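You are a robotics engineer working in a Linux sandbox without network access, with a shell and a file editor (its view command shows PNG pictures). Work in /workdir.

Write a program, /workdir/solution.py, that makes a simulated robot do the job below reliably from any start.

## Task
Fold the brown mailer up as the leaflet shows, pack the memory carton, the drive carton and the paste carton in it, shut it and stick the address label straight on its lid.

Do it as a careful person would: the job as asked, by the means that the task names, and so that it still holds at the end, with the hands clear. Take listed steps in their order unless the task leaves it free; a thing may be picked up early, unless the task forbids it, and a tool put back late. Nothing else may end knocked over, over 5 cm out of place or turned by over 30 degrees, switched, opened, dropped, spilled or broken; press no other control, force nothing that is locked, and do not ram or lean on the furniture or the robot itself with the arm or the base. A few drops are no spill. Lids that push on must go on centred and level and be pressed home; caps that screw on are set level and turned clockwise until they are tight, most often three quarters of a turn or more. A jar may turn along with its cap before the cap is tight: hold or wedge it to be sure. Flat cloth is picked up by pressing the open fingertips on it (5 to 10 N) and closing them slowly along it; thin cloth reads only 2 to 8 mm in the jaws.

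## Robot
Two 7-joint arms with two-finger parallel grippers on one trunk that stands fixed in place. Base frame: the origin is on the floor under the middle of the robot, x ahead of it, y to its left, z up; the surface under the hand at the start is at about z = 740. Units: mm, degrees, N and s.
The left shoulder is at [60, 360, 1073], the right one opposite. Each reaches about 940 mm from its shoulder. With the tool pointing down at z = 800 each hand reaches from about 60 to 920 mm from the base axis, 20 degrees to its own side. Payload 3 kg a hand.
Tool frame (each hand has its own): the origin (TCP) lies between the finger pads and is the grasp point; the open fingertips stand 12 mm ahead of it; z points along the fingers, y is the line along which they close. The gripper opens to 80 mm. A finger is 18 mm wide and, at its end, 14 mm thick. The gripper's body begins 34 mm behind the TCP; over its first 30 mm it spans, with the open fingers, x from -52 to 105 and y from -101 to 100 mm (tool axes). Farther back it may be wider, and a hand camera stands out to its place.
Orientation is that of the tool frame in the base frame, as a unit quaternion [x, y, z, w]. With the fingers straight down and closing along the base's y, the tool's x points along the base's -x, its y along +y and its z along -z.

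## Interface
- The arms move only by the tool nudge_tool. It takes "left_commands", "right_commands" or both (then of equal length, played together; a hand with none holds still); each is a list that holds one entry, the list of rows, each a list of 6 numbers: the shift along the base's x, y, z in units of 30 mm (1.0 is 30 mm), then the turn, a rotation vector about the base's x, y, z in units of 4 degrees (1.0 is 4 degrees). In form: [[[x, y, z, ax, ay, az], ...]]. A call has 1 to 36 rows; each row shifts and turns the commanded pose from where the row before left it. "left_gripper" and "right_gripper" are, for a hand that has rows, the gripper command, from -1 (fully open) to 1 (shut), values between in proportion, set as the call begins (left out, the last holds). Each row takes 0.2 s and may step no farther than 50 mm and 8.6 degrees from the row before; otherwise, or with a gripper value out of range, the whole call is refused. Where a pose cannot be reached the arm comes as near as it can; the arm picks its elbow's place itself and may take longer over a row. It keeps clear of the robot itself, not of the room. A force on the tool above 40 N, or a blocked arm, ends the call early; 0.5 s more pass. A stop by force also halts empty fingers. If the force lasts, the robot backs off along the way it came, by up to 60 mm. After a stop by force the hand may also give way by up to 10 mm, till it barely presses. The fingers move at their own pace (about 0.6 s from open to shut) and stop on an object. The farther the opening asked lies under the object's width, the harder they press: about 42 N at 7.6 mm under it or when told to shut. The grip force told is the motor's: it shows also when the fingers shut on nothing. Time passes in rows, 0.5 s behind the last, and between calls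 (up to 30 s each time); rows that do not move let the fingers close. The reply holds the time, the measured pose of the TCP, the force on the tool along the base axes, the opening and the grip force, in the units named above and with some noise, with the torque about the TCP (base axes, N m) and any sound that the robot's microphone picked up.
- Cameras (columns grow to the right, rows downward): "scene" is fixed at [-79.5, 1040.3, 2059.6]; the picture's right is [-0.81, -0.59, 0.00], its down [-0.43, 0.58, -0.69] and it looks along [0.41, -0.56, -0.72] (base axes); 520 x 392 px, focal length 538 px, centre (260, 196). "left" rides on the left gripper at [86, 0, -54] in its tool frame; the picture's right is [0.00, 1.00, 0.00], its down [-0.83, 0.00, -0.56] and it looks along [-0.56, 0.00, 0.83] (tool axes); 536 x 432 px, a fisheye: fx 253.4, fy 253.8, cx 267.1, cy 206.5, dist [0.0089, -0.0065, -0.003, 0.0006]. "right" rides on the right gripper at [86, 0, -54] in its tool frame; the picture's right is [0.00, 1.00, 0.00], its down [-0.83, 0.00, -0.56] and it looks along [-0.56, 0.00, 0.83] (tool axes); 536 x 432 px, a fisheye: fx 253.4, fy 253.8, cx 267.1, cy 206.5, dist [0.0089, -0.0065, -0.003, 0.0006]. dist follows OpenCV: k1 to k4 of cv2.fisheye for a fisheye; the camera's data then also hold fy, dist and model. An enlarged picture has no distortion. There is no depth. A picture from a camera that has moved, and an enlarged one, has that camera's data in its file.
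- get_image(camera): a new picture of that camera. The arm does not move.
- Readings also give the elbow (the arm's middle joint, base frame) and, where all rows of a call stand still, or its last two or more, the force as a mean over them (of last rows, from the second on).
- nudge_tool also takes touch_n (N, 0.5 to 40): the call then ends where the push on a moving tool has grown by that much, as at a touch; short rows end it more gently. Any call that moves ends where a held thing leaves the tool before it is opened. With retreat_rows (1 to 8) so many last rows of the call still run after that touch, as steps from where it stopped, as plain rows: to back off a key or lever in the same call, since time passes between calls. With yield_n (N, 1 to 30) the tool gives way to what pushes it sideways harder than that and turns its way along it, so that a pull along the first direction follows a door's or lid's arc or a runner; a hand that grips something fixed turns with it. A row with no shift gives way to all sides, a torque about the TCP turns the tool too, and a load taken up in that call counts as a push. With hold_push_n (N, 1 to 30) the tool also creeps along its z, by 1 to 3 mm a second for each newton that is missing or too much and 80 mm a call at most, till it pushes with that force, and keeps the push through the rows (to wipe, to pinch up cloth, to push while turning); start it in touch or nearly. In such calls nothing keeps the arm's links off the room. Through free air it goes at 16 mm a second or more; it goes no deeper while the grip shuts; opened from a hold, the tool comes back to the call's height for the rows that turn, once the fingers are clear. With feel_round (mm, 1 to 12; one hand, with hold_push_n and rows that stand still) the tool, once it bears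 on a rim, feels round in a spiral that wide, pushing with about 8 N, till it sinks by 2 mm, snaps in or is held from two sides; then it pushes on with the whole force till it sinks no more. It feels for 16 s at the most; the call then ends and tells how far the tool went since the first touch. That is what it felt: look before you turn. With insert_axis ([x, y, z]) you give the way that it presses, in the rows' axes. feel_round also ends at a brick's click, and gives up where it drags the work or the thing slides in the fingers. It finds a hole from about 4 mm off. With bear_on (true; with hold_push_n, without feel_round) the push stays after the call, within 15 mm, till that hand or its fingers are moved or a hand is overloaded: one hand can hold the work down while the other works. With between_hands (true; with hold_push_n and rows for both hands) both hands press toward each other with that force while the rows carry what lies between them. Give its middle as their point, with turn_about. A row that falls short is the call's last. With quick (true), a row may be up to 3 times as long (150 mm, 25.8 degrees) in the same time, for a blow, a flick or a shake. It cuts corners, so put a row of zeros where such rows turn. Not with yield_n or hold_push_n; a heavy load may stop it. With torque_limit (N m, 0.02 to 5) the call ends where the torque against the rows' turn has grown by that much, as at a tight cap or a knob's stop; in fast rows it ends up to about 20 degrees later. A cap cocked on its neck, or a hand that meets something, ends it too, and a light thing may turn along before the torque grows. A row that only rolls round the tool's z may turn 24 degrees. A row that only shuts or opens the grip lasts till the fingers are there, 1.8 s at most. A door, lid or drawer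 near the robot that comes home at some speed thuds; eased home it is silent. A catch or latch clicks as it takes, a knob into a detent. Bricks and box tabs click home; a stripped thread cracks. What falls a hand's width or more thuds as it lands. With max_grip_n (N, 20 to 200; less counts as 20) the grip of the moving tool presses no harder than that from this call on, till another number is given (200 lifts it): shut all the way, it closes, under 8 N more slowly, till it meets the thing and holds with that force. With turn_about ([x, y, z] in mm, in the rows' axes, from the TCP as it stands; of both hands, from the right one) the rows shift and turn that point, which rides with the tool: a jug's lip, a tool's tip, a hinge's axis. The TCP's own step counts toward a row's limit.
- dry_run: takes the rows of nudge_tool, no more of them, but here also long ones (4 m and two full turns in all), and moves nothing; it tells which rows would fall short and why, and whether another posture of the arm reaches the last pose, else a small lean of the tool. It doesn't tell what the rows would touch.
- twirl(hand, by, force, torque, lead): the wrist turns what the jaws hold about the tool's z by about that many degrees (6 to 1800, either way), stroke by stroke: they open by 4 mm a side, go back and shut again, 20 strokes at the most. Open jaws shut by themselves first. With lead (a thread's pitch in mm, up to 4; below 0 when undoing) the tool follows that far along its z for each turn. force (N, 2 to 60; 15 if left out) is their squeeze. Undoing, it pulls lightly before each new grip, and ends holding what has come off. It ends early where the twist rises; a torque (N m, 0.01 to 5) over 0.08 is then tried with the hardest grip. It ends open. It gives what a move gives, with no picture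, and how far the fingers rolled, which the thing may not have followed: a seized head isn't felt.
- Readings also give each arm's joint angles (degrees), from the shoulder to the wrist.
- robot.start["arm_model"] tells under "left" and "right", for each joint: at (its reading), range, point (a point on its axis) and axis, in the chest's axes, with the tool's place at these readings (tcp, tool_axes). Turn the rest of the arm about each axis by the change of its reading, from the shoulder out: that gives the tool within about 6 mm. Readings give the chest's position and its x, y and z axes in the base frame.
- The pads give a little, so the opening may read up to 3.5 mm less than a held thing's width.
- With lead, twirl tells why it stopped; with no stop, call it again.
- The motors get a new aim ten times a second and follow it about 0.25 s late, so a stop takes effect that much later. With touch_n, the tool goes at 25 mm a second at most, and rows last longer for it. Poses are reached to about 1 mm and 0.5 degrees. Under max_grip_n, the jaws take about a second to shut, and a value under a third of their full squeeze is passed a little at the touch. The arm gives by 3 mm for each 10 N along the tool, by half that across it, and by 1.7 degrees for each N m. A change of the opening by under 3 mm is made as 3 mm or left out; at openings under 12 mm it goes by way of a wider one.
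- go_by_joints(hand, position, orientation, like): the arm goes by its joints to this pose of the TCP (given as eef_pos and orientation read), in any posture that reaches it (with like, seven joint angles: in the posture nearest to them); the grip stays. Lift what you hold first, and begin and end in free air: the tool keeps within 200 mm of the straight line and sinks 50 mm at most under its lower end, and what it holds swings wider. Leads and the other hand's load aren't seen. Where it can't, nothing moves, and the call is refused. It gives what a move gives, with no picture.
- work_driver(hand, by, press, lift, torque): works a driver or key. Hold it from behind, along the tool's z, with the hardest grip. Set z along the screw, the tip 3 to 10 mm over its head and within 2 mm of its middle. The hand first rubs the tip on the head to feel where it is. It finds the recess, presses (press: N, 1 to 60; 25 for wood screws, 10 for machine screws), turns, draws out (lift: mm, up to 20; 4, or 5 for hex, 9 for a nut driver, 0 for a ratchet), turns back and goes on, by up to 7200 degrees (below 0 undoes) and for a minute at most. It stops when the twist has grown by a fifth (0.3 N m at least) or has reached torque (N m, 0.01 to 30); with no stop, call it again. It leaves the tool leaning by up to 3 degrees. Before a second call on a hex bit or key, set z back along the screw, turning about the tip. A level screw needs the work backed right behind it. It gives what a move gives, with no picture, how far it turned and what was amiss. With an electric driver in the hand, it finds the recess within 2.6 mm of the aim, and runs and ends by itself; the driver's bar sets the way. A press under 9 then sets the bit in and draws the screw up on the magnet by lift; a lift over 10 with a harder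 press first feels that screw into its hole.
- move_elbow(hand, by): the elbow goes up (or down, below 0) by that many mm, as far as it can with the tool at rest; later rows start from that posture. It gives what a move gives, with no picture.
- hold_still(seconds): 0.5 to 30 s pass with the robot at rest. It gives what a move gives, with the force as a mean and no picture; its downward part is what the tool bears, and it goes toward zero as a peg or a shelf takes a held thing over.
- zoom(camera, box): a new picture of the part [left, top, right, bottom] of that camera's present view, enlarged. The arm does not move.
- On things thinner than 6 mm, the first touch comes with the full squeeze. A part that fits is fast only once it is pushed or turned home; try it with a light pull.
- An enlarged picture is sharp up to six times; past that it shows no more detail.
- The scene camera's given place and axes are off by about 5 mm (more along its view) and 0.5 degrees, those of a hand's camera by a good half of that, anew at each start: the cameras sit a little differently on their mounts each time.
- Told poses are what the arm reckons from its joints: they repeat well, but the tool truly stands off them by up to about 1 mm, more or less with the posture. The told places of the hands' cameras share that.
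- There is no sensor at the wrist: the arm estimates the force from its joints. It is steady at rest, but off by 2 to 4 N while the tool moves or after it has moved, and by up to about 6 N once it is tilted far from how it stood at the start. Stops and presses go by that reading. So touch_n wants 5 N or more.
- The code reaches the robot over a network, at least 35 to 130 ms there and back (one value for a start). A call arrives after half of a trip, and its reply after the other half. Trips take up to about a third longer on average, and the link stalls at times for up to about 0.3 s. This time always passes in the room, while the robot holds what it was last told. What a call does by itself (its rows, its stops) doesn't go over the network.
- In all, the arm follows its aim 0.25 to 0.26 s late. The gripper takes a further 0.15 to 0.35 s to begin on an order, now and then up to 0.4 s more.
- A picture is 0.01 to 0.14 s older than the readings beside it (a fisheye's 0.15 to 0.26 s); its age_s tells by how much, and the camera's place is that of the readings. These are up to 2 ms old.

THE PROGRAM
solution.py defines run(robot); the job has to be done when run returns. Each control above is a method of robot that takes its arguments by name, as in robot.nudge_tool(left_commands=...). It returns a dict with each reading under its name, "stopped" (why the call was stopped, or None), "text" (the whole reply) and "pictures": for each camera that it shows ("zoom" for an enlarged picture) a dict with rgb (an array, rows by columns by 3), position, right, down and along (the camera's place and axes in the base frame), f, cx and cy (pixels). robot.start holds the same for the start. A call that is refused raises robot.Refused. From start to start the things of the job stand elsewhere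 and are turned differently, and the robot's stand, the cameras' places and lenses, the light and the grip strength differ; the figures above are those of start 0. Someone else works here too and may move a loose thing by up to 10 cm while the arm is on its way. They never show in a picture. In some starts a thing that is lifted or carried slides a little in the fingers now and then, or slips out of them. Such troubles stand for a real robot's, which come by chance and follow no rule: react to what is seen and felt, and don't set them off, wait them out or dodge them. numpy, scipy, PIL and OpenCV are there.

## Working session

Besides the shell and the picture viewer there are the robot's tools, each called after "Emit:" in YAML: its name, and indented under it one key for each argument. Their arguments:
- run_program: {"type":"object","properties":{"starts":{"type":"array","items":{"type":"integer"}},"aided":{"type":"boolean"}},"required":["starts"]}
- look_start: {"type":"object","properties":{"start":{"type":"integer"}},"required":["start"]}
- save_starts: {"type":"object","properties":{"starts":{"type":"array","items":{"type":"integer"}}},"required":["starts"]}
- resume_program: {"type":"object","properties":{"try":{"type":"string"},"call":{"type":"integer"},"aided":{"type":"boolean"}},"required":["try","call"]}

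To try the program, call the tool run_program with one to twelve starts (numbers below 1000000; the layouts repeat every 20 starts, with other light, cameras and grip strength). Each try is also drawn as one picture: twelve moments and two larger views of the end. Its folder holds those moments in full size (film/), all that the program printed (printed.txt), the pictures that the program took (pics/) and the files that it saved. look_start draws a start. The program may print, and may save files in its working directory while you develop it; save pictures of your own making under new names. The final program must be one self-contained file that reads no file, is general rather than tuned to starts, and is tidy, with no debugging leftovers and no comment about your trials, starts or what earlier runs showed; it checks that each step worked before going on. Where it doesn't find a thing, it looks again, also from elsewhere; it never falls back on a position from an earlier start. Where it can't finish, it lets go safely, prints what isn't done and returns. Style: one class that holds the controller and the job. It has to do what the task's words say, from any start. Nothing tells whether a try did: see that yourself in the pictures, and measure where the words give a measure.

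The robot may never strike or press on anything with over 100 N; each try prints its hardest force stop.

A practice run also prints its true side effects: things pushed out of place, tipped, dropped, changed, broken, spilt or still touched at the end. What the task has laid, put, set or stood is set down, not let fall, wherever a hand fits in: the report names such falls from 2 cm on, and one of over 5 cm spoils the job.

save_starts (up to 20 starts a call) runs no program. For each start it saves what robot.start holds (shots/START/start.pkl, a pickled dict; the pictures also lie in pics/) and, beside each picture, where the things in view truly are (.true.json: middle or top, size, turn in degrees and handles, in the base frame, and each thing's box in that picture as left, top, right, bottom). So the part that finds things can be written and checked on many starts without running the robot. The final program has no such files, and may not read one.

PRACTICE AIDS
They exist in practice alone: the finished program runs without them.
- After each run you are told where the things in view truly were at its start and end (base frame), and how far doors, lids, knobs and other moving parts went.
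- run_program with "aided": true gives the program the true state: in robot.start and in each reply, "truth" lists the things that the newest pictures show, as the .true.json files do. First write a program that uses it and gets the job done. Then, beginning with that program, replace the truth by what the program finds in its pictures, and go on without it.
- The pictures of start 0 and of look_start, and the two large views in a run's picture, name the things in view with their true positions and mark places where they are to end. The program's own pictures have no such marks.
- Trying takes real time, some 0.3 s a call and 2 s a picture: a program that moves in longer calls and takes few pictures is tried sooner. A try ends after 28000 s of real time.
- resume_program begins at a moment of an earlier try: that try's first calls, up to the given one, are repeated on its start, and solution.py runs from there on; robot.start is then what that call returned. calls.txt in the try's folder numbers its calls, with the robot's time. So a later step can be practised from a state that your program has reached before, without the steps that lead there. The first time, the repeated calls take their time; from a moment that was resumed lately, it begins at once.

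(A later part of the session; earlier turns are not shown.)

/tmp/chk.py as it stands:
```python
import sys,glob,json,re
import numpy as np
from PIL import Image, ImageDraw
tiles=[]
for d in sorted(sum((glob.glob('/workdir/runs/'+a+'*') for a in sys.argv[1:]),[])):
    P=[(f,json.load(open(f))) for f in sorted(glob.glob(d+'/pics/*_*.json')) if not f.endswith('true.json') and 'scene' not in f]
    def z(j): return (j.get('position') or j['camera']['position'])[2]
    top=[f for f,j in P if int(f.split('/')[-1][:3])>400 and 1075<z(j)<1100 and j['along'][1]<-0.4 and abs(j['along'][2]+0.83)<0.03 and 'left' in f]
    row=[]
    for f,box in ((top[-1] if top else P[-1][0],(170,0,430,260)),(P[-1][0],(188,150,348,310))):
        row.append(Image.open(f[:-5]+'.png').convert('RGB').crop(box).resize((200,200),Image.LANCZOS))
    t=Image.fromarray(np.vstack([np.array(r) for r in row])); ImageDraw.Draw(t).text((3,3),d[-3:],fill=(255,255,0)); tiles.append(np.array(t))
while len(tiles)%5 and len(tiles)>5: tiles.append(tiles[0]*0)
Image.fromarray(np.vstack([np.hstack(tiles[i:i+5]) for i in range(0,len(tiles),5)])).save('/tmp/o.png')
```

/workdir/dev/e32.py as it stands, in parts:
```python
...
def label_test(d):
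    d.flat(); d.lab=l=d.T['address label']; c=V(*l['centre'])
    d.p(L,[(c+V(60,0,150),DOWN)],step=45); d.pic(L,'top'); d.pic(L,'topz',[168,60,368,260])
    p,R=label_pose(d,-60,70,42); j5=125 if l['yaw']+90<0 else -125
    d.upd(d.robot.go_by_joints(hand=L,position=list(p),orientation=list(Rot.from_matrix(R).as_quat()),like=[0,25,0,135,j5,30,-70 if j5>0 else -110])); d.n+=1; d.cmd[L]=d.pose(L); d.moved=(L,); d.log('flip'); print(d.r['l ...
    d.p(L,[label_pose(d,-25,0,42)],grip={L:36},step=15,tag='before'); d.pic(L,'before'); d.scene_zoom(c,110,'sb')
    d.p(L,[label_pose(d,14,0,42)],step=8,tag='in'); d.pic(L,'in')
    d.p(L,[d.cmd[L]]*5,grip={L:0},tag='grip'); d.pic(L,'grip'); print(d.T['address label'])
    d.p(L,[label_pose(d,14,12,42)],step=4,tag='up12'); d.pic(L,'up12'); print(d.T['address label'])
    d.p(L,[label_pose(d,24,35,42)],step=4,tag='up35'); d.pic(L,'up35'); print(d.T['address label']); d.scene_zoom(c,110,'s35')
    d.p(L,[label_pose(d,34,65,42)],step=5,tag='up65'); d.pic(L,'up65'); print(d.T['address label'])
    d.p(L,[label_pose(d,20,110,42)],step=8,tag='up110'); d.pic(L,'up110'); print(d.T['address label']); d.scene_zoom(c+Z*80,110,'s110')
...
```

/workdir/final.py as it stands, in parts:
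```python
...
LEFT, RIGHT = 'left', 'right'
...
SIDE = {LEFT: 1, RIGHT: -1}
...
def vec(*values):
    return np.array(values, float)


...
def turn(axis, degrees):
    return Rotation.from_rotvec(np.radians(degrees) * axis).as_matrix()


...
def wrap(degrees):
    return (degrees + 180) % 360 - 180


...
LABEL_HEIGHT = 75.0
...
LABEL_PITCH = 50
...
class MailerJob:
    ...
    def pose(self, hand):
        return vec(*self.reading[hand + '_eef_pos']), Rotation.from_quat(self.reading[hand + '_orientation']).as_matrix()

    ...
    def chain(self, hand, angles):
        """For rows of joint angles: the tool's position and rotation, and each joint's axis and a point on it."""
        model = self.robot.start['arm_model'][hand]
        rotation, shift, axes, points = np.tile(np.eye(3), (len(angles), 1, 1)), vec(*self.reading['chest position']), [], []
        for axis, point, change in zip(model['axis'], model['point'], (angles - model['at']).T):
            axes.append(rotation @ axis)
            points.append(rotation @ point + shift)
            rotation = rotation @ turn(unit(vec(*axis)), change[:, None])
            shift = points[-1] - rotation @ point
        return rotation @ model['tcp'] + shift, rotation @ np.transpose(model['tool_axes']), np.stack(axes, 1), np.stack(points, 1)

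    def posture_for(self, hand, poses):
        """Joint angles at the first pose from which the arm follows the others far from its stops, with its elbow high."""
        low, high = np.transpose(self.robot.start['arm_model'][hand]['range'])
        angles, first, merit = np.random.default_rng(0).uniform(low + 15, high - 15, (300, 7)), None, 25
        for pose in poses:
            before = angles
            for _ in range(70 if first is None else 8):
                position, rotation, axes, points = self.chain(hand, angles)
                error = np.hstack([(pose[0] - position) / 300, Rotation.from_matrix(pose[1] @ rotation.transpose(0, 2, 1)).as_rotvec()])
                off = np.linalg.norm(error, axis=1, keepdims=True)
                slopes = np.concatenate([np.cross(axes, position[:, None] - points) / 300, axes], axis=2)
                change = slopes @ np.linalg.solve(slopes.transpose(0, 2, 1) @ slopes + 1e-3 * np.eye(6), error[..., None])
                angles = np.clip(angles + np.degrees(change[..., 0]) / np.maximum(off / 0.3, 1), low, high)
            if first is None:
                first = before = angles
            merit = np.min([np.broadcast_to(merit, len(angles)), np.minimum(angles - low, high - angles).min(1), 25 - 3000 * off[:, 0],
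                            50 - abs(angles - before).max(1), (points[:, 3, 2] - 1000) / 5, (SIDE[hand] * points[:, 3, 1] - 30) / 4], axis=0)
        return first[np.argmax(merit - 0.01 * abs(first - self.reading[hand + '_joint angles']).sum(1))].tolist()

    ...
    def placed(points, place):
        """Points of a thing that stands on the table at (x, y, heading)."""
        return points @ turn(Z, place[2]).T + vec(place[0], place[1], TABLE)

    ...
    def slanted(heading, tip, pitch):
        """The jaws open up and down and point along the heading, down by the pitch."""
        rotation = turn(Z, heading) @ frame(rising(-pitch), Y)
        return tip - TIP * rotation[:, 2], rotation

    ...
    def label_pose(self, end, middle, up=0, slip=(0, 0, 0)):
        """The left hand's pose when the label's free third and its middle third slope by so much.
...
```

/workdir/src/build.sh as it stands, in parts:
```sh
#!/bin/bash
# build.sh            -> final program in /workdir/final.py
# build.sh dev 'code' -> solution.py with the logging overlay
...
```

Emit:
run_program:
  starts: [500,501,505,506,509,513,514,516,519]
  aided: false

```text
start 500: the program ran to its end; ended at 941 s after 587 calls; force stops 0; side effects: none; picture: runs/105_start500/film.png
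truly, at the start (base frame, mm): brown mailer middle [460.0, 102.0, 741.0], turned -86.0 degrees; memory carton middle [522.0, -199.0, 748.0], turned -25.0 degrees; brown mailer inside top [464.0, 103.0, 743.0], turned -86.0 degrees; drive carton middle [653.0, -192.0, 748.0], turned -8.0 degrees; paste carton middle [651.0, -66.0, 748.0], turned -176.0 degrees; address label middle [608.0, 362.0, 815.0], turned -102.0 degrees; brown mailer right inner wall middle [473.0, -104.0, 741.0], turned to 0.0 degrees (shut 90.0, open 0.0); brown mailer right wall top middle [471.0, -67.0, 741.0], turned to 0.0 degrees (shut 90.0, open 0.0); label feeder middle [648.0, 354.0, 777.0], turned -102.0 degrees; brown mailer right outer wall middle [468.0, -30.0, 741.0], turned to -0.0 degrees (shut 90.0, open 0.0); brown mailer left back ear middle [541.0, 228.0, 741.0], turned to 0.0 degrees (shut 90.0, open 0.0); brown mailer right back ear middle [557.0, -11.0, 741.0], turned to 0.0 degrees (shut 90.0, open 0.0); brown mailer left wall top middle [448.0, 272.0, 741.0], turned to 0.0 degrees (shut 90.0, open 0.0); brown mailer left inner wall middle [446.0, 309.0, 741.0], turned to 0.0 degrees (shut 90.0, open 0.0); brown mailer left outer wall middle [451.0, 235.0, 741.0], turned to -0.0 degrees (shut 90.0, open 0.0); brown mailer left lid wing middle [631.0, 226.0, 741.0], turned to 0.0 degrees (shut 90.0, open 0.0)
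truly, at the end (base frame, mm): address label middle [496.0, -12.0, 809.0], turned -85.0 degrees; brown mailer left wall top middle [485.0, 102.0, 809.0], turned to 93.4 degrees (shut 90.0, open 0.0); brown mailer right wall top middle [503.0, -87.0, 810.0], turned to 85.1 degrees (shut 90.0, open 0.0); brown mailer left outer wall middle [485.0, 106.0, 776.0], turned to 89.6 degrees (shut 90.0, open 0.0); brown mailer left lid wing middle [487.0, 95.0, 782.0], turned to 89.3 degrees (shut 90.0, open 0.0); brown mailer left inner wall middle [485.0, 99.0, 776.0], turned to 86.0 degrees (shut 90.0, open 0.0); brown mailer right outer wall middle [503.0, -90.0, 776.0], turned to 89.6 degrees (shut 90.0, open 0.0); brown mailer right inner wall middle [503.0, -83.0, 777.0], turned to 94.2 degrees (shut 90.0, open 0.0); label feeder middle [648.0, 354.0, 777.0], turned -102.0 degrees; brown mailer lid middle [494.0, 8.0, 807.0], turned to 91.5 degrees (shut 90.0, open 0.0); brown mailer front wall middle [437.0, 2.0, 775.0], turned to 89.4 degrees (shut 90.0, open 0.0); brown mailer back wall middle [550.0, 13.0, 776.0], turned to 90.9 degrees (shut 90.0, open 0.0); blue memory module middle [622.0, 555.0, 753.0], turned -90.0 degrees; red wireless card middle [679.0, 562.0, 753.0], turned -90.0 degrees
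truly, parts that move: brown mailer right inner wall turns from 90 (shut) to 0 (open) degrees: 0 at the start, 0 to 135 on the way, 94.2 at the end; brown mailer right wall top turns from 90 (shut) to 0 (open) degrees: 0 at the start, -0.1 to 89.7 on the way, 85.1 at the end; brown mailer right outer wall turns from 90 (shut) to 0 (open) degrees: -0 at the start, -0 to 90.5 on the way, 89.6 at the end; brown mailer left back ear turns from 90 (shut) to 0 (open) degrees: 0 at the start, -0.1 to 148.9 on the way, 89.5 at the end; brown mailer right back ear turns from 90 (shut) to 0 (open) degrees: 0 at the start, -0.1 to 148.8 on the way, 89.5 at the end; brown mailer left wall top turns from 90 (shut) to 0 (open) degrees: 0 at the start, -0.5 to 94.9 on the way, 93.4 at the end; brown mailer left inner wall turns from 90 (shut) to 0 (open) degrees: 0 at the start, 0 to 135.5 on the way, 86 at the end; brown mailer left outer wall turns from 90 (shut) to 0 (open) degrees: -0 at the start, -0.9 to 90.5 on the way, 89.6 at the end
The mailer is folded, packed, shut and labelled.

start 501: the program ran to its end; ended at 946 s after 587 calls; force stops 0; side effects: none; picture: runs/105_start501/film.png
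truly, at the start (base frame, mm): brown mailer middle [388.0, 141.0, 741.0], turned -93.0 degrees; memory carton middle [341.0, -175.0, 748.0], turned 82.0 degrees; brown mailer inside top [392.0, 141.0, 743.0], turned -93.0 degrees; drive carton middle [653.0, -170.0, 748.0], turned 151.0 degrees; paste carton middle [535.0, -92.0, 748.0], turned 70.0 degrees; address label middle [647.0, 338.0, 815.0], turned -105.0 degrees; label feeder middle [686.0, 328.0, 777.0], turned -105.0 degrees; brown mailer right inner wall middle [376.0, -65.0, 741.0], turned to 0.0 degrees (shut 90.0, open 0.0); brown mailer right wall top middle [378.0, -29.0, 741.0], turned to 0.0 degrees (shut 90.0, open 0.0); brown mailer right back ear middle [470.0, 16.0, 741.0], turned to 0.0 degrees (shut 90.0, open 0.0); brown mailer left lid wing middle [573.0, 243.0, 741.0], turned to 0.0 degrees (shut 90.0, open 0.0); brown mailer right lid wing middle [561.0, 19.0, 741.0], turned to 0.0 degrees (shut 90.0, open 0.0); brown mailer right outer wall middle [380.0, 9.0, 741.0], turned to -0.0 degrees (shut 90.0, open 0.0); brown mailer left back ear middle [483.0, 256.0, 741.0], turned to 0.0 degrees (shut 90.0, open 0.0); brown mailer lid middle [567.0, 131.0, 741.0], turned to -0.0 degrees (shut 90.0, open 0.0); brown mailer tuck flap middle [652.0, 126.0, 741.0], turned to -0.0 degrees (shut 90.0, open 0.0)
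truly, at the end (base frame, mm): address label middle [496.0, -9.0, 809.0], turned -85.0 degrees; brown mailer left wall top middle [486.0, 105.0, 809.0], turned to 93.2 degrees (shut 90.0, open 0.0); brown mailer right wall top middle [505.0, -84.0, 810.0], turned to 87.4 degrees (shut 90.0, open 0.0); brown mailer left outer wall middle [485.0, 108.0, 776.0], turned to 89.6 degrees (shut 90.0, open 0.0); brown mailer right outer wall middle [505.0, -88.0, 776.0], turned to 89.6 degrees (shut 90.0, open 0.0); brown mailer left inner wall middle [486.0, 101.0, 776.0], turned to 86.2 degrees (shut 90.0, open 0.0); brown mailer right inner wall middle [504.0, -81.0, 776.0], turned to 92.0 degrees (shut 90.0, open 0.0); brown mailer lid middle [496.0, 10.0, 807.0], turned to 91.5 degrees (shut 90.0, open 0.0); label feeder middle [686.0, 328.0, 777.0], turned -105.0 degrees; brown mailer front wall middle [439.0, 5.0, 775.0], turned to 89.4 degrees (shut 90.0, open 0.0); blue memory module middle [572.0, 555.0, 753.0], turned -90.0 degrees; red wireless card middle [629.0, 562.0, 753.0], turned -90.0 degrees; purple usb board middle [686.0, 544.0, 755.0], turned -90.0 degrees; card rest middle [632.0, 602.0, 745.0], turned -90.0 degrees
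truly, parts that move: brown mailer right inner wall turns from 90 (shut) to 0 (open) degrees: 0 at the start, -0.1 to 103.9 on the way, 92 at the end; brown mailer right wall top turns from 90 (shut) to 0 (open) degrees: 0 at the start, -0.1 to 99.7 on the way, 87.4 at the end; brown mailer right back ear turns from 90 (shut) to 0 (open) degrees: 0 at the start, -0.1 to 148.4 on the way, 89.5 at the end; brown mailer left lid wing turns from 90 (shut) to 0 (open) degrees: 0 at the start, -0.7 to 159 on the way, 89.1 at the end; brown mailer right lid wing turns from 90 (shut) to 0 (open) degrees: 0 at the start, -28.9 to 156.6 on the way, 89.1 at the end; brown mailer right outer wall turns from 90 (shut) to 0 (open) degrees: -0 at the start, -0 to 90.4 on the way, 89.6 at the end; brown mailer left back ear turns from 90 (shut) to 0 (open) degrees: 0 at the start, -0.1 to 150.2 on the way, 89.5 at the end; brown mailer lid turns from 90 (shut) to 0 (open) degrees: -0 at the start, -2.7 to 91.5 on the way, 91.5 at the end
The mailer is folded, packed, shut and labelled.

start 505: the program ran to its end; ended at 1066 s after 666 calls; force stops 1, the hardest at 40 N; side effects: none; picture: runs/105_start505/film.png
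truly, at the start (base frame, mm): brown mailer middle [457.0, 1.0, 741.0], turned -67.0 degrees; memory carton middle [296.0, -202.0, 748.0], turned -76.0 degrees; brown mailer inside top [461.0, 3.0, 743.0], turned -67.0 degrees; drive carton middle [434.0, -274.0, 748.0], turned 169.0 degrees; paste carton middle [679.0, -125.0, 748.0], turned -44.0 degrees; address label middle [501.0, 359.0, 815.0], turned -75.0 degrees; brown mailer left back ear middle [492.0, 146.0, 741.0], turned to 0.0 degrees (shut 90.0, open 0.0); brown mailer left lid wing middle [578.0, 174.0, 741.0], turned to 0.0 degrees (shut 90.0, open 0.0); label feeder middle [541.0, 370.0, 777.0], turned -75.0 degrees; brown mailer right inner wall middle [538.0, -189.0, 741.0], turned to 0.0 degrees (shut 90.0, open 0.0); brown mailer left wall top middle [390.0, 157.0, 741.0], turned to 0.0 degrees (shut 90.0, open 0.0); brown mailer right wall top middle [524.0, -155.0, 741.0], turned to 0.0 degrees (shut 90.0, open 0.0); brown mailer left outer wall middle [405.0, 123.0, 741.0], turned to -0.0 degrees (shut 90.0, open 0.0); brown mailer left inner wall middle [376.0, 191.0, 741.0], turned to 0.0 degrees (shut 90.0, open 0.0); brown mailer right outer wall middle [509.0, -121.0, 741.0], turned to -0.0 degrees (shut 90.0, open 0.0); brown mailer back wall middle [540.0, 36.0, 741.0], turned to -0.0 degrees (shut 90.0, open 0.0)
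truly, at the end (base frame, mm): address label middle [496.0, -11.0, 809.0], turned -85.0 degrees; brown mailer left wall top middle [486.0, 104.0, 809.0], turned to 93.2 degrees (shut 90.0, open 0.0); brown mailer right wall top middle [504.0, -86.0, 810.0], turned to 85.9 degrees (shut 90.0, open 0.0); label feeder middle [541.0, 370.0, 777.0], turned -75.0 degrees; brown mailer left outer wall middle [486.0, 107.0, 776.0], turned to 89.6 degrees (shut 90.0, open 0.0); brown mailer right outer wall middle [505.0, -89.0, 776.0], turned to 89.6 degrees (shut 90.0, open 0.0); brown mailer left inner wall middle [486.0, 100.0, 776.0], turned to 86.1 degrees (shut 90.0, open 0.0); brown mailer right inner wall middle [504.0, -82.0, 777.0], turned to 93.5 degrees (shut 90.0, open 0.0); brown mailer lid middle [496.0, 9.0, 807.0], turned to 91.5 degrees (shut 90.0, open 0.0); brown mailer front wall middle [438.0, 3.0, 775.0], turned to 89.4 degrees (shut 90.0, open 0.0); blue memory module middle [572.0, 505.0, 753.0], turned -90.0 degrees; red wireless card middle [629.0, 512.0, 753.0], turned -90.0 degrees; purple usb board middle [686.0, 494.0, 755.0], turned -90.0 degrees; card rest middle [632.0, 552.0, 745.0], turned -90.0 degrees; blue memory module middle [572.0, 599.0, 753.0], turned -90.0 degrees; yellow clock cell middle [686.0, 552.0, 753.0], turned -90.0 degrees
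truly, parts that move: brown mailer left back ear turns from 90 (shut) to 0 (open) degrees: 0 at the start, 0 to 148.6 on the way, 89.5 at the end; brown mailer left lid wing turns from 90 (shut) to 0 (open) degrees: 0 at the start, -1.1 to 160.3 on the way, 89.4 at the end; brown mailer right inner wall turns from 90 (shut) to 0 (open) degrees: 0 at the start, 0 to 136.2 on the way, 93.5 at the end; brown mailer left wall top turns from 90 (shut) to 0 (open) degrees: 0 at the start, -0.5 to 94.7 on the way, 93.2 at the end; brown mailer right wall top turns from 90 (shut) to 0 (open) degrees: 0 at the start, -0.1 to 89.4 on the way, 85.9 at the end; brown mailer left outer wall turns from 90 (shut) to 0 (open) degrees: -0 at the start, -1.6 to 90.4 on the way, 89.6 at the end; brown mailer left inner wall turns from 90 (shut) to 0 (open) degrees: 0 at the start, 0 to 136.7 on the way, 86.1 at the end; brown mailer right outer wall turns from 90 (shut) to 0 (open) degrees: -0 at the start, -0 to 90.5 on the way, 89.6 at the end
Trying again to pack the memory carton: the mailer has moved
Trying again to pack the paste carton: the paste carton is not in the jaws
The mailer is folded, packed, shut and labelled.

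start 506: the program ran to its end; ended at 1034 s after 618 calls; force stops 0; side effects: none; picture: runs/105_start506/film.png
truly, at the start (base frame, mm): brown mailer middle [476.0, -10.0, 741.0], turned -68.0 degrees; memory carton middle [768.0, -293.0, 748.0], turned 95.0 degrees; brown mailer inside top [480.0, -9.0, 743.0], turned -68.0 degrees; drive carton middle [445.0, -287.0, 748.0], turned 15.0 degrees; paste carton middle [672.0, -197.0, 748.0], turned 24.0 degrees; address label middle [718.0, 268.0, 815.0], turned -119.0 degrees; brown mailer left lid wing middle [601.0, 160.0, 741.0], turned to 0.0 degrees (shut 90.0, open 0.0); brown mailer lid middle [643.0, 56.0, 741.0], turned to -0.0 degrees (shut 90.0, open 0.0); brown mailer left back ear middle [515.0, 134.0, 741.0], turned to 0.0 degrees (shut 90.0, open 0.0); brown mailer back wall middle [561.0, 23.0, 741.0], turned to -0.0 degrees (shut 90.0, open 0.0); brown mailer right inner wall middle [553.0, -202.0, 741.0], turned to 0.0 degrees (shut 90.0, open 0.0); brown mailer tuck flap middle [722.0, 88.0, 741.0], turned to -0.0 degrees (shut 90.0, open 0.0); label feeder middle [754.0, 248.0, 777.0], turned -119.0 degrees; brown mailer right wall top middle [539.0, -168.0, 741.0], turned to 0.0 degrees (shut 90.0, open 0.0); brown mailer left outer wall middle [427.0, 113.0, 741.0], turned to -0.0 degrees (shut 90.0, open 0.0); brown mailer right front ear middle [438.0, -155.0, 741.0], turned to -0.0 degrees (shut 90.0, open 0.0)
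truly, at the end (base frame, mm): brown mailer middle [493.0, 9.0, 741.0], turned -84.0 degrees; brown mailer inside top [497.0, 10.0, 743.0], turned -84.0 degrees; address label middle [718.0, 268.0, 815.0], turned -119.0 degrees; blue memory module middle [672.0, 455.0, 753.0], turned -90.0 degrees; brown mailer left wall top middle [483.0, 104.0, 809.0], turned to 93.7 degrees (shut 90.0, open 0.0); brown mailer right wall top middle [504.0, -85.0, 810.0], turned to 86.1 degrees (shut 90.0, open 0.0); label feeder middle [754.0, 248.0, 777.0], turned -119.0 degrees; red wireless card middle [729.0, 462.0, 753.0], turned -90.0 degrees; brown mailer left back ear middle [513.0, 107.0, 774.0], turned to 89.5 degrees (shut 90.0, open 0.0); blue memory module middle [672.0, 549.0, 753.0], turned -90.0 degrees; brown mailer left outer wall middle [482.0, 107.0, 776.0], turned to 89.6 degrees (shut 90.0, open 0.0); brown mailer left lid wing middle [485.0, 96.0, 782.0], turned to 89.2 degrees (shut 90.0, open 0.0); brown mailer left inner wall middle [483.0, 100.0, 776.0], turned to 85.6 degrees (shut 90.0, open 0.0); brown mailer right outer wall middle [504.0, -89.0, 776.0], turned to 89.6 degrees (shut 90.0, open 0.0); card rest middle [732.0, 502.0, 745.0], turned -90.0 degrees; brown mailer right inner wall middle [504.0, -82.0, 777.0], turned to 93.3 degrees (shut 90.0, open 0.0)
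truly, parts that move: brown mailer left lid wing turns from 90 (shut) to 0 (open) degrees: 0 at the start, -1 to 158.9 on the way, 89.2 at the end; brown mailer lid turns from 90 (shut) to 0 (open) degrees: -0 at the start, -2.4 to 91.5 on the way, 91.4 at the end; brown mailer left back ear turns from 90 (shut) to 0 (open) degrees: 0 at the start, -0.1 to 149.5 on the way, 89.5 at the end; brown mailer back wall turns from 90 (shut) to 0 (open) degrees: -0 at the start, -0 to 91.1 on the way, 91 at the end; brown mailer right inner wall turns from 90 (shut) to 0 (open) degrees: 0 at the start, 0 to 134.2 on the way, 93.3 at the end; brown mailer tuck flap turns from 90 (shut) to 0 (open) degrees: -0 at the start, -0.1 to 127.9 on the way, 88.2 at the end; brown mailer right wall top turns from 90 (shut) to 0 (open) degrees: 0 at the start, -0.1 to 90.9 on the way, 86.1 at the end; brown mailer left outer wall turns from 90 (shut) to 0 (open) degrees: -0 at the start, -1.5 to 90.5 on the way, 89.6 at the end
Trying again to stick the label on: go_by_joints was refused: it found no way there; nothing moved
Trying again to stick the label on: go_by_joints was refused: it found no way there; nothing moved
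Trying again to stick the label on: go_by_joints was refused: it found no way there; nothing moved
Trying again to stick the label on: go_by_joints was refused: it found no way there; nothing moved
Gave up: stick the label on: go_by_joints was refused: it found no way there; nothing moved. Not done: stick the label on; press the label down; check the label.

start 509: the program ran to its end; ended at 980 s after 603 calls; force stops 0; side effects: none; picture: runs/105_start509/film.png
truly, at the start (base frame, mm): brown mailer middle [430.0, 127.0, 741.0], turned -62.0 degrees; memory carton middle [373.0, -178.0, 748.0], turned -18.0 degrees; brown mailer inside top [434.0, 129.0, 743.0], turned -62.0 degrees; drive carton middle [498.0, -169.0, 748.0], turned 161.0 degrees; paste carton middle [661.0, -81.0, 748.0], turned -126.0 degrees; address label middle [578.0, 374.0, 815.0], turned -55.0 degrees; brown mailer right inner wall middle [528.0, -55.0, 741.0], turned to 0.0 degrees (shut 90.0, open 0.0); brown mailer right wall top middle [511.0, -22.0, 741.0], turned to 0.0 degrees (shut 90.0, open 0.0); brown mailer left back ear middle [452.0, 275.0, 741.0], turned to 0.0 degrees (shut 90.0, open 0.0); brown mailer right outer wall middle [493.0, 11.0, 741.0], turned to -0.0 degrees (shut 90.0, open 0.0); brown mailer left lid wing middle [535.0, 311.0, 741.0], turned to 0.0 degrees (shut 90.0, open 0.0); brown mailer left outer wall middle [367.0, 244.0, 741.0], turned to -0.0 degrees (shut 90.0, open 0.0); brown mailer back wall middle [510.0, 170.0, 741.0], turned to -0.0 degrees (shut 90.0, open 0.0); brown mailer left wall top middle [349.0, 277.0, 741.0], turned to 0.0 degrees (shut 90.0, open 0.0); brown mailer right back ear middle [565.0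, 64.0, 741.0], turned to 0.0 degrees (shut 90.0, open 0.0); brown mailer right front ear middle [408.0, -21.0, 741.0], turned to -0.0 degrees (shut 90.0, open 0.0)
truly, at the end (base frame, mm): address label middle [492.0, -8.0, 809.0], turned -84.0 degrees; brown mailer left wall top middle [483.0, 106.0, 809.0], turned to 93.4 degrees (shut 90.0, open 0.0); brown mailer right wall top middle [500.0, -84.0, 810.0], turned to 86.0 degrees (shut 90.0, open 0.0); brown mailer left outer wall middle [482.0, 109.0, 776.0], turned to 89.6 degrees (shut 90.0, open 0.0); brown mailer left lid wing middle [485.0, 98.0, 782.0], turned to 89.4 degrees (shut 90.0, open 0.0); brown mailer right outer wall middle [500.0, -87.0, 776.0], turned to 89.6 degrees (shut 90.0, open 0.0); brown mailer left inner wall middle [483.0, 102.0, 776.0], turned to 86.0 degrees (shut 90.0, open 0.0); brown mailer right inner wall middle [500.0, -80.0, 777.0], turned to 93.4 degrees (shut 90.0, open 0.0); label feeder middle [611.0, 398.0, 777.0], turned -55.0 degrees; brown mailer lid middle [492.0, 11.0, 807.0], turned to 91.5 degrees (shut 90.0, open 0.0); brown mailer front wall middle [435.0, 6.0, 775.0], turned to 89.4 degrees (shut 90.0, open 0.0); purple usb board middle [686.0, 544.0, 755.0], turned -90.0 degrees; card rest middle [632.0, 602.0, 745.0], turned -90.0 degrees
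truly, parts that move: brown mailer right inner wall turns from 90 (shut) to 0 (open) degrees: 0 at the start, 0 to 137.1 on the way, 93.4 at the end; brown mailer right wall top turns from 90 (shut) to 0 (open) degrees: 0 at the start, 0 to 89 on the way, 86 at the end; brown mailer left back ear turns from 90 (shut) to 0 (open) degrees: 0 at the start, -0.1 to 150 on the way, 89.5 at the end; brown mailer right outer wall turns from 90 (shut) to 0 (open) degrees: -0 at the start, -0 to 90.5 on the way, 89.6 at the end; brown mailer left lid wing turns from 90 (shut) to 0 (open) degrees: 0 at the start, 0 to 160 on the way, 89.4 at the end; brown mailer left outer wall turns from 90 (shut) to 0 (open) degrees: -0 at the start, -1.6 to 90.6 on the way, 89.6 at the end; brown mailer back wall turns from 90 (shut) to 0 (open) degrees: -0 at the start, -0 to 91.1 on the way, 90.9 at the end; brown mailer left wall top turns from 90 (shut) to 0 (open) degrees: 0 at the start, -0.5 to 94.9 on the way, 93.4 at the end
The mailer is folded, packed, shut and labelled.

start 513: the program ran to its end; ended at 942 s after 573 calls; force stops 0; side effects: none; picture: runs/105_start513/film.png
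truly, at the start (base frame, mm): brown mailer middle [568.0, -68.0, 741.0], turned 40.0 degrees; memory carton middle [489.0, -288.0, 748.0], turned 101.0 degrees; brown mailer inside top [565.0, -65.0, 743.0], turned 40.0 degrees; drive carton middle [744.0, -249.0, 748.0], turned 70.0 degrees; paste carton middle [612.0, -288.0, 748.0], turned 154.0 degrees; address label middle [672.0, 257.0, 815.0], turned -122.0 degrees; brown mailer left inner wall middle [410.0, -201.0, 741.0], turned to 0.0 degrees (shut 90.0, open 0.0); brown mailer left front ear middle [533.0, -214.0, 741.0], turned to -0.0 degrees (shut 90.0, open 0.0); brown mailer left wall top middle [438.0, -177.0, 741.0], turned to 0.0 degrees (shut 90.0, open 0.0); brown mailer left outer wall middle [467.0, -153.0, 741.0], turned to -0.0 degrees (shut 90.0, open 0.0); brown mailer lid middle [453.0, 69.0, 741.0], turned to -0.0 degrees (shut 90.0, open 0.0); brown mailer left lid wing middle [367.0, -3.0, 741.0], turned to 0.0 degrees (shut 90.0, open 0.0); brown mailer tuck flap middle [398.0, 135.0, 741.0], turned to -0.0 degrees (shut 90.0, open 0.0); brown mailer back wall middle [510.0, 1.0, 741.0], turned to -0.0 degrees (shut 90.0, open 0.0); brown mailer left back ear middle [419.0, -77.0, 741.0], turned to 0.0 degrees (shut 90.0, open 0.0); brown mailer right lid wing middle [539.0, 141.0, 741.0], turned to 0.0 degrees (shut 90.0, open 0.0)
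truly, at the end (base frame, mm): address label middle [500.0, -7.0, 809.0], turned -86.0 degrees; brown mailer right wall top middle [505.0, -83.0, 810.0], turned to 86.3 degrees (shut 90.0, open 0.0); brown mailer left wall top middle [488.0, 106.0, 809.0], turned to 93.0 degrees (shut 90.0, open 0.0); brown mailer left outer wall middle [488.0, 110.0, 776.0], turned to 89.6 degrees (shut 90.0, open 0.0); brown mailer right outer wall middle [506.0, -87.0, 776.0], turned to 89.6 degrees (shut 90.0, open 0.0); brown mailer right inner wall middle [505.0, -80.0, 776.0], turned to 93.1 degrees (shut 90.0, open 0.0); brown mailer left inner wall middle [489.0, 102.0, 776.0], turned to 86.4 degrees (shut 90.0, open 0.0); brown mailer lid middle [497.0, 11.0, 807.0], turned to 91.5 degrees (shut 90.0, open 0.0); label feeder middle [707.0, 236.0, 777.0], turned -122.0 degrees; brown mailer front wall middle [440.0, 6.0, 775.0], turned to 89.4 degrees (shut 90.0, open 0.0); blue memory module middle [622.0, 455.0, 753.0], turned -90.0 degrees; blue memory module middle [622.0, 549.0, 753.0], turned -90.0 degrees; card rest middle [682.0, 502.0, 745.0], turned -90.0 degrees
truly, parts that move: brown mailer left inner wall turns from 90 (shut) to 0 (open) degrees: 0 at the start, 0 to 136.7 on the way, 86.4 at the end; brown mailer left front ear turns from 90 (shut) to 0 (open) degrees: -0 at the start, -48.4 to 154.1 on the way, 89.5 at the end; brown mailer left wall top turns from 90 (shut) to 0 (open) degrees: 0 at the start, -0.5 to 94.5 on the way, 93 at the end; brown mailer left outer wall turns from 90 (shut) to 0 (open) degrees: -0 at the start, -1.4 to 90.5 on the way, 89.6 at the end; brown mailer lid turns from 90 (shut) to 0 (open) degrees: -0 at the start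, -2.3 to 91.5 on the way, 91.5 at the end; brown mailer left lid wing turns from 90 (shut) to 0 (open) degrees: 0 at the start, -0.2 to 157.7 on the way, 89.1 at the end; brown mailer tuck flap turns from 90 (shut) to 0 (open) degrees: -0 at the start, -0.3 to 129.6 on the way, 88.1 at the end; brown mailer back wall turns from 90 (shut) to 0 (open) degrees: -0 at the start, -0 to 91.1 on the way, 90.9 at the end
The mailer is folded, packed, shut and labelled.

start 514: the program ran to its end; ended at 946 s after 584 calls; force stops 0; side effects: none; picture: runs/105_start514/film.png
truly, at the start (base frame, mm): brown mailer middle [451.0, 35.0, 741.0], turned -82.0 degrees; memory carton middle [798.0, -246.0, 748.0], turned 85.0 degrees; brown mailer inside top [455.0, 36.0, 743.0], turned -82.0 degrees; drive carton middle [484.0, -247.0, 748.0], turned 158.0 degrees; paste carton middle [646.0, -228.0, 748.0], turned -40.0 degrees; address label middle [600.0, 312.0, 815.0], turned -72.0 degrees; brown mailer left back ear middle [522.0, 167.0, 741.0], turned to 0.0 degrees (shut 90.0, open 0.0); label feeder middle [639.0, 325.0, 777.0], turned -72.0 degrees; brown mailer left lid wing middle [613.0, 172.0, 741.0], turned to 0.0 degrees (shut 90.0, open 0.0); brown mailer left wall top middle [427.0, 203.0, 741.0], turned to 0.0 degrees (shut 90.0, open 0.0); brown mailer left outer wall middle [432.0, 166.0, 741.0], turned to -0.0 degrees (shut 90.0, open 0.0); brown mailer left inner wall middle [422.0, 240.0, 741.0], turned to 0.0 degrees (shut 90.0, open 0.0); brown mailer back wall middle [541.0, 48.0, 741.0], turned to -0.0 degrees (shut 90.0, open 0.0); brown mailer lid middle [629.0, 61.0, 741.0], turned to -0.0 degrees (shut 90.0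, open 0.0); brown mailer left front ear middle [346.0, 141.0, 741.0], turned to -0.0 degrees (shut 90.0, open 0.0); brown mailer right inner wall middle [481.0, -169.0, 741.0], turned to 0.0 degrees (shut 90.0, open 0.0)
truly, at the end (base frame, mm): address label middle [496.0, -41.0, 809.0], turned -82.0 degrees; brown mailer left wall top middle [483.0, 74.0, 810.0], turned to 87.3 degrees (shut 90.0, open 0.0); brown mailer right wall top middle [507.0, -115.0, 810.0], turned to 84.4 degrees (shut 90.0, open 0.0); brown mailer left outer wall middle [482.0, 77.0, 776.0], turned to 89.6 degrees (shut 90.0, open 0.0); brown mailer right outer wall middle [507.0, -119.0, 776.0], turned to 89.6 degrees (shut 90.0, open 0.0); brown mailer left inner wall middle [483.0, 70.0, 776.0], turned to 92.1 degrees (shut 90.0, open 0.0); brown mailer right inner wall middle [506.0, -112.0, 777.0], turned to 95.0 degrees (shut 90.0, open 0.0); label feeder middle [639.0, 325.0, 777.0], turned -72.0 degrees; brown mailer lid middle [495.0, -21.0, 807.0], turned to 91.5 degrees (shut 90.0, open 0.0); brown mailer front wall middle [438.0, -28.0, 775.0], turned to 89.3 degrees (shut 90.0, open 0.0); blue memory module middle [672.0, 505.0, 753.0], turned -90.0 degrees
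truly, parts that move: brown mailer left back ear turns from 90 (shut) to 0 (open) degrees: 0 at the start, 0 to 148.7 on the way, 89.5 at the end; brown mailer left lid wing turns from 90 (shut) to 0 (open) degrees: 0 at the start, -0.8 to 161.5 on the way, 90.3 at the end; brown mailer left wall top turns from 90 (shut) to 0 (open) degrees: 0 at the start, -0.6 to 90.2 on the way, 87.3 at the end; brown mailer left outer wall turns from 90 (shut) to 0 (open) degrees: -0 at the start, -2.1 to 90.5 on the way, 89.6 at the end; brown mailer left inner wall turns from 90 (shut) to 0 (open) degrees: 0 at the start, 0 to 137.7 on the way, 92.1 at the end; brown mailer back wall turns from 90 (shut) to 0 (open) degrees: -0 at the start, -0 to 91.1 on the way, 90.9 at the end; brown mailer lid turns from 90 (shut) to 0 (open) degrees: -0 at the start, -2.8 to 91.5 on the way, 91.5 at the end; brown mailer left front ear turns from 90 (shut) to 0 (open) degrees: -0 at the start, -15.2 to 153.2 on the way, 89.5 at the end
The mailer is folded, packed, shut and labelled.

start 516: the program ran to its end; ended at 931 s after 554 calls; force stops 1, the hardest at 40 N; side effects: none; picture: runs/105_start516/film.png
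truly, at the start (base frame, mm): brown mailer middle [463.0, 51.0, 741.0], turned -79.0 degrees; memory carton middle [415.0, -177.0, 748.0], turned 100.0 degrees; brown mailer inside top [467.0, 52.0, 743.0], turned -79.0 degrees; drive carton middle [813.0, -157.0, 748.0], turned -129.0 degrees; paste carton middle [641.0, -157.0, 748.0], turned -15.0 degrees; address label middle [669.0, 344.0, 815.0], turned -53.0 degrees; brown mailer right inner wall middle [503.0, -152.0, 741.0], turned to 0.0 degrees (shut 90.0, open 0.0); brown mailer left back ear middle [528.0, 186.0, 741.0], turned to 0.0 degrees (shut 90.0, open 0.0); brown mailer left lid wing middle [618.0, 195.0, 741.0], turned to 0.0 degrees (shut 90.0, open 0.0); brown mailer right wall top middle [496.0, -116.0, 741.0], turned to 0.0 degrees (shut 90.0, open 0.0); brown mailer left outer wall middle [438.0, 181.0, 741.0], turned to -0.0 degrees (shut 90.0, open 0.0); brown mailer left wall top middle [431.0, 218.0, 741.0], turned to 0.0 degrees (shut 90.0, open 0.0); brown mailer back wall middle [552.0, 68.0, 741.0], turned to -0.0 degrees (shut 90.0, open 0.0); brown mailer left inner wall middle [424.0, 254.0, 741.0], turned to 0.0 degrees (shut 90.0, open 0.0); brown mailer right outer wall middle [489.0, -79.0, 741.0], turned to -0.0 degrees (shut 90.0, open 0.0); brown mailer lid middle [639.0, 85.0, 741.0], turned to -0.0 degrees (shut 90.0, open 0.0)
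truly, at the end (base frame, mm): address label middle [497.0, -9.0, 809.0], turned -85.0 degrees; brown mailer left wall top middle [488.0, 106.0, 809.0], turned to 93.2 degrees (shut 90.0, open 0.0); brown mailer right wall top middle [506.0, -84.0, 810.0], turned to 89.3 degrees (shut 90.0, open 0.0); brown mailer left outer wall middle [488.0, 109.0, 776.0], turned to 89.6 degrees (shut 90.0, open 0.0); brown mailer left lid wing middle [490.0, 98.0, 782.0], turned to 89.1 degrees (shut 90.0, open 0.0); brown mailer right outer wall middle [506.0, -87.0, 776.0], turned to 89.6 degrees (shut 90.0, open 0.0); brown mailer left inner wall middle [488.0, 102.0, 776.0], turned to 86.2 degrees (shut 90.0, open 0.0); brown mailer right lid wing middle [507.0, -76.0, 782.0], turned to 89.1 degrees (shut 90.0, open 0.0); brown mailer right inner wall middle [505.0, -80.0, 776.0], turned to 90.1 degrees (shut 90.0, open 0.0); brown mailer lid middle [497.0, 11.0, 807.0], turned to 91.5 degrees (shut 90.0, open 0.0); brown mailer front wall middle [440.0, 6.0, 775.0], turned to 89.4 degrees (shut 90.0, open 0.0); label feeder middle [701.0, 369.0, 777.0], turned -53.0 degrees; blue memory module middle [672.0, 555.0, 753.0], turned -90.0 degrees
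truly, parts that move: brown mailer right inner wall turns from 90 (shut) to 0 (open) degrees: 0 at the start, 0 to 106.3 on the way, 90.1 at the end; brown mailer left back ear turns from 90 (shut) to 0 (open) degrees: 0 at the start, -0.1 to 149.4 on the way, 89.5 at the end; brown mailer left lid wing turns from 90 (shut) to 0 (open) degrees: 0 at the start, -0.8 to 158.4 on the way, 89.1 at the end; brown mailer right wall top turns from 90 (shut) to 0 (open) degrees: 0 at the start, 0 to 99.5 on the way, 89.3 at the end; brown mailer left outer wall turns from 90 (shut) to 0 (open) degrees: -0 at the start, -2.3 to 90.4 on the way, 89.6 at the end; brown mailer left wall top turns from 90 (shut) to 0 (open) degrees: 0 at the start, -0.5 to 94.8 on the way, 93.2 at the end; brown mailer back wall turns from 90 (shut) to 0 (open) degrees: -0 at the start, -0 to 91.1 on the way, 90.9 at the end; brown mailer left inner wall turns from 90 (shut) to 0 (open) degrees: 0 at the start, 0 to 138.4 on the way, 86.2 at the end
The mailer is folded, packed, shut and labelled.

start 519: the program ran to its end; ended at 887 s after 548 calls; force stops 0; side effects: none; picture: runs/105_start519/film.png
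truly, at the start (base frame, mm): brown mailer middle [566.0, 58.0, 741.0], turned -104.0 degrees; memory carton middle [468.0, -249.0, 748.0], turned 46.0 degrees; brown mailer inside top [570.0, 57.0, 743.0], turned -104.0 degrees; drive carton middle [658.0, -223.0, 748.0], turned -10.0 degrees; paste carton middle [816.0, -218.0, 748.0], turned 65.0 degrees; address label middle [757.0, 284.0, 815.0], turned -72.0 degrees; brown mailer left wall top middle [607.0, 223.0, 741.0], turned to 0.0 degrees (shut 90.0, open 0.0); brown mailer left outer wall middle [598.0, 186.0, 741.0], turned to -0.0 degrees (shut 90.0, open 0.0); brown mailer left inner wall middle [615.0, 258.0, 741.0], turned to 0.0 degrees (shut 90.0, open 0.0); brown mailer left back ear middle [681.0, 153.0, 741.0], turned to 0.0 degrees (shut 90.0, open 0.0); brown mailer left front ear middle [508.0, 195.0, 741.0], turned to -0.0 degrees (shut 90.0, open 0.0); label feeder middle [795.0, 297.0, 777.0], turned -72.0 degrees; brown mailer left lid wing middle [767.0, 124.0, 741.0], turned to 0.0 degrees (shut 90.0, open 0.0); brown mailer back wall middle [654.0, 36.0, 741.0], turned to -0.0 degrees (shut 90.0, open 0.0); brown mailer front wall middle [479.0, 79.0, 741.0], turned to 0.0 degrees (shut 90.0, open 0.0); brown mailer lid middle [741.0, 15.0, 741.0], turned to -0.0 degrees (shut 90.0, open 0.0)
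truly, at the end (base frame, mm): address label middle [493.0, -14.0, 809.0], turned -84.0 degrees; brown mailer left wall top middle [483.0, 103.0, 810.0], turned to 87.1 degrees (shut 90.0, open 0.0); brown mailer right wall top middle [503.0, -86.0, 810.0], turned to 88.3 degrees (shut 90.0, open 0.0); brown mailer left outer wall middle [483.0, 106.0, 776.0], turned to 89.6 degrees (shut 90.0, open 0.0); brown mailer right outer wall middle [503.0, -90.0, 776.0], turned to 89.6 degrees (shut 90.0, open 0.0); brown mailer left inner wall middle [483.0, 99.0, 776.0], turned to 92.3 degrees (shut 90.0, open 0.0); brown mailer right inner wall middle [502.0, -83.0, 776.0], turned to 91.1 degrees (shut 90.0, open 0.0); brown mailer lid middle [493.0, 8.0, 807.0], turned to 91.5 degrees (shut 90.0, open 0.0); brown mailer front wall middle [436.0, 2.0, 775.0], turned to 89.4 degrees (shut 90.0, open 0.0); blue memory module middle [672.0, 455.0, 753.0], turned -90.0 degrees; label feeder middle [795.0, 297.0, 777.0], turned -72.0 degrees; red wireless card middle [729.0, 462.0, 753.0], turned -90.0 degrees; blue memory module middle [672.0, 549.0, 753.0], turned -90.0 degrees; card rest middle [732.0, 502.0, 745.0], turned -90.0 degrees; purple usb board middle [786.0, 444.0, 755.0], turned -90.0 degrees
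truly, parts that move: brown mailer left wall top turns from 90 (shut) to 0 (open) degrees: 0 at the start, -0.6 to 91.3 on the way, 87.1 at the end; brown mailer left outer wall turns from 90 (shut) to 0 (open) degrees: -0 at the start, -0.1 to 90.5 on the way, 89.6 at the end; brown mailer left inner wall turns from 90 (shut) to 0 (open) degrees: 0 at the start, 0 to 136.4 on the way, 92.3 at the end; brown mailer left back ear turns from 90 (shut) to 0 (open) degrees: 0 at the start, 0 to 150.3 on the way, 89.5 at the end; brown mailer left front ear turns from 90 (shut) to 0 (open) degrees: -0 at the start, -18.8 to 153.4 on the way, 89.5 at the end; brown mailer left lid wing turns from 90 (shut) to 0 (open) degrees: 0 at the start, -0.9 to 159.7 on the way, 89.2 at the end; brown mailer back wall turns from 90 (shut) to 0 (open) degrees: -0 at the start, -0 to 91.1 on the way, 90.9 at the end; brown mailer front wall turns from 90 (shut) to 0 (open) degrees: 0 at the start, 0 to 153.3 on the way, 89.4 at the end
The mailer is folded, packed, shut and labelled.
```

```bash
cd /workdir; tail -n 62 runs/105_start506/calls.txt | awk '{printf "%s:%s:%s ", $1,$2,substr($4,1,3)}'; echo; python /tmp/chk.py 105 & cat > /tmp/post.py <<'E'
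import sys,re; sys.path.insert(0,'/workdir')
import numpy as np, final as F
from final import *
np.set_printoptions(precision=0, suppress=True, linewidth=200)
ARM=eval([l for l in open('/workdir/src/overlay.py') if l.startswith('ARM = ')][0][6:])
class R:
    start={**{h+'_eef_pos':[0,0,3000] for h in SIDE},**{h+'_orientation':[0,1,0,0] for h in SIDE},'arm_model':ARM,'chest position':[0,0,1073],'left_joint angles':[-11,20,0,110,0,70,20]}
src=open('/workdir/final.py').read()
def cands(label,place):
    j=MailerJob(R); j.label=vec(*label); j.place=vec(*place)
    pose=lambda f,u: j.slanted(j.label[2], j.placed(vec(f-42.5,0,LABEL_HEIGHT+u),j.label),40)
    path=[pose(*p) for p in ((-30,130),(-28,70),(-25,-2),(16.5,-2),(34,70),(20,140))]
    (start,rotation),end=path[-1],j.label_pose(LABEL_PITCH,LABEL_PITCH,110)
    onward=[(start+s*(end[0]-start),turn(Z,s*wrap(j.place[2]-j.label[2]))@rotation) for s in (.2,.4,.6,.8)]
    import inspect,textwrap
    code=textwrap.dedent(inspect.getsource(MailerJob.posture_for)); code=code[:code.rindex('    return')]+'    return first,merit,self.chain(hand,first)[3][:,3]\n'
    ns=dict(vars(F)); exec(code,ns)
    first,merit,el=ns['posture_for'](j,LEFT,[*path,*onward,end,j.label_pose(0,0)])
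    sc=merit-0.01*abs(first-R.start['left_joint angles']).sum(1); out=[]
    for k in np.argsort(-sc):
        if all(abs(first[k]-first[o]).max()>40 for o in out): out.append(k)
        if len(out)==4: break
    print(label,path[0][0])
    for k in out: print('   ',first[k],'%.1f'%merit[k],el[k])
for l in ((718,268,-29),(721,269,-29),(672,257,-32),(676,228,-36),(668,284,-30)): cands(l,(493,9,6))
E
python /tmp/post.py; wait; for f in runs/0[89]*_start{166,186,206,226,173,213,217,237}/log.txt; do grep "take_label/swing\|stick_label/take_label " $f | grep -v rest/ | head -2 | sed 's/.* l(/l(/' | cut -c1-90 | sed "s|^|$(basename $(dirname $f)) |"; done 2>/dev/null
```

```text
547:919.7:nud 548:920.8:go_ 549:922.4:nud 550:924.0:nud 551:925.1:hol 552:925.2:get 553:926.5:hol 554:926.6:get 555:928.8:nud 556:932.7:go_ 557:936.2:nud 558:937.3:hol 559:937.5:get 560:945.0:nud 561:946.3:nud 562:947.2:nud 563:948.4:nud 564:950.1:nud 565:951.2:nud 566:955.9:go_ 567:957.1:nud 568:958.2:go_ 569:959.6:nud 570:961.0:nud 571:962.2:hol 572:962.3:get 573:963.6:hol 574:963.7:get 575:965.9:nud 576:970.7:go_ 577:974.4:nud 578:975.5:hol 579:975.6:get 580:983.3:nud 581:984.6:nud 582:985.5:nud 583:986.7:nud 584:988.2:nud 585:989.0:nud 586:993.7:go_ 587:994.9:nud 588:996.0:go_ 589:997.6:nud 590:999.1:nud 591:1000.3:hol 592:1000.6:get 593:1001.9:hol 594:1002.0:get 595:1004.2:nud 596:1008.8:go_ 597:1012.2:nud 598:1013.4:hol 599:1013.5:get 600:1021.4:nud 601:1022.8:nud 602:1023.6:nud 603:1024.8:nud 604:1026.3:nud 605:1027.3:nud 606:1032.1:go_ 607:1033.3:nud 608:1034.4:go_ 
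(718, 268, -29) [647. 308. 953.]
    [ -73.   49.   67.  125. -120.    4.  -29.] 22.1 [ 208.  584. 1259.]
    [  97.  -74. -101.  131. -114.   26.  -52.] 9.1 [ 178.  656. 1146.]
    [ -63.   39.   61.  117. -151.   -5.   13.] 1.7 [ 228.  531. 1295.]
    [ -95.  -72.   91.  137.  131.   73. -184.] 4.3 [ 167.   66. 1168.]
(721, 269, -29) [650. 309. 953.]
    [ -72.   48.   67.  124. -119.    4.  -30.] 22.5 [ 210.  583. 1258.]
    [  97.  -74. -101.  130. -113.   25.  -53.] 8.9 [ 180.  655. 1146.]
    [ -63.   39.   60.  117. -149.   -5.   10.] 3.7 [ 229.  532. 1293.]
    [ -95.  -72.   92.  137.  131.   73. -184.] 4.2 [ 170.   67. 1167.]
(672, 257, -32) [603. 300. 953.]
    [ -83.   55.   74.  134. -118.    9.  -38.] 20.7 [ 172.  619. 1238.]
    [  91.  -73. -100.  138. -114.   25.  -54.] 9.9 [ 149.  665. 1151.]
    [ -73.   40.   69.  126. -147.   -3.    4.] 3.7 [ 198.  555. 1296.]
    [ -88.  -70.   89.  145.  130.   76. -188.] 5.5 [ 134.   61. 1180.]
(676, 228, -36) [610. 276. 953.]
    [ -75.   48.   69.  130. -120.    2.  -33.] 22.8 [ 201.  585. 1263.]
    [  95.  -74. -100.  136. -111.   24.  -58.] 9.4 [ 169.  659. 1145.]
    [ -88.  -70.   89.  143.  129.   76. -189.] 5.7 [ 133.   61. 1183.]
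    [ 110.  -43. -114.  126. -133.   -3.  -15.] 0.2 [ 211.  559. 1283.]
(668, 284, -30) [597. 325. 953.]
    [ -86.   53.   74.  135. -120.    7.  -36.] 21.4 [ 157.  620. 1246.]
    [  88.  -72. -100.  139. -114.   24.  -54.] 9.7 [ 130.  668. 1156.]
    [ -90.  -70.   89.  146.  129.   76. -189.] 5.9 [ 143.   64. 1183.]
    [ -77.   40.   70.  127. -149.   -3.    5.] 2.0 [ 184.  562. 1297.]
082_start166 l(174.8,284.9,212.6) F(2,-1,-1) w80 j-76,53,70,127,-118,8,-33 e202,600,1242 L=90 RBE=90 RF
082_start166 l(179.1,282.3,94.7) F(1,-3,0) w50 j-71,73,63,120,-139,16,-29 e230,633,1131 RBE=90 RFE=90 R
095_start206 l(181.7,284.4,212.5) F(0,2,-1) w80 j-73,48,67,125,-120,3,-29 e208,584,1259 LBE=90 LWT=89 L
095_start206 l(186.2,280.3,94.7) F(2,2,1) w50 j-70,70,62,120,-140,14,-26 e235,626,1144 LBE=90 LWT=89 RI
098_start226 l(171.1,281.1,212.6) F(-0,1,-1) w80 j-73,48,67,125,-119,3,-30 e208,583,1260 RBE=90 RFE=90 
098_start226 l(176.0,279.4,80.8) F(-1,1,-1) w28 j-70,73,61,118,-141,13,-28 e237,629,1129 LBE=90 RFE=90 
082_start173 l(140.7,277.4,212.5) F(4,-1,1) w80 j-83,54,74,134,-119,9,-37 e172,617,1241 L=92 RBE=90 RFE
082_start173 l(143.9,274.3,94.7) F(2,1,2) w50 j-78,74,64,128,-141,17,-33 e199,651,1124 RBE=90 RFE=90 RI
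095_start213 l(131.2,277.3,213.0) F(1,-1,-2) w80 j-82,53,74,134,-118,8,-37 e174,614,1245 LWT=94 RBE=90 
095_start213 l(137.1,274.5,95.0) F(-0,-2,-2) w50 j-77,74,64,128,-140,16,-33 e202,649,1125 LBE=90 LIW=86
095_start217 l(147.9,271.2,213.1) F(1,-1,-4) w80 j-75,48,69,130,-119,1,-34 e201,585,1263 RBE=90 RFE=90 
095_start217 l(151.2,265.6,94.0) F(1,-2,-5) w50 j-71,72,62,124,-139,12,-33 e229,632,1136 LBE=90 LOW=90 
096_start217 l(134.2,255.6,213.3) F(1,-3,-3) w80 j-75,48,69,130,-118,1,-35 e202,586,1262  |err [ 5. 49.
098_start237 l(145.1,276.9,213.1) F(0,-2,2) w80 j-75,48,69,130,-119,1,-34 e200,585,1264 RBE=90 RFE=90 R
098_start237 l(148.6,272.6,80.3) F(-2,-1,1) w28 j-71,74,62,124,-142,13,-33 e230,634,1124 LBE=90 LOW=90 
```

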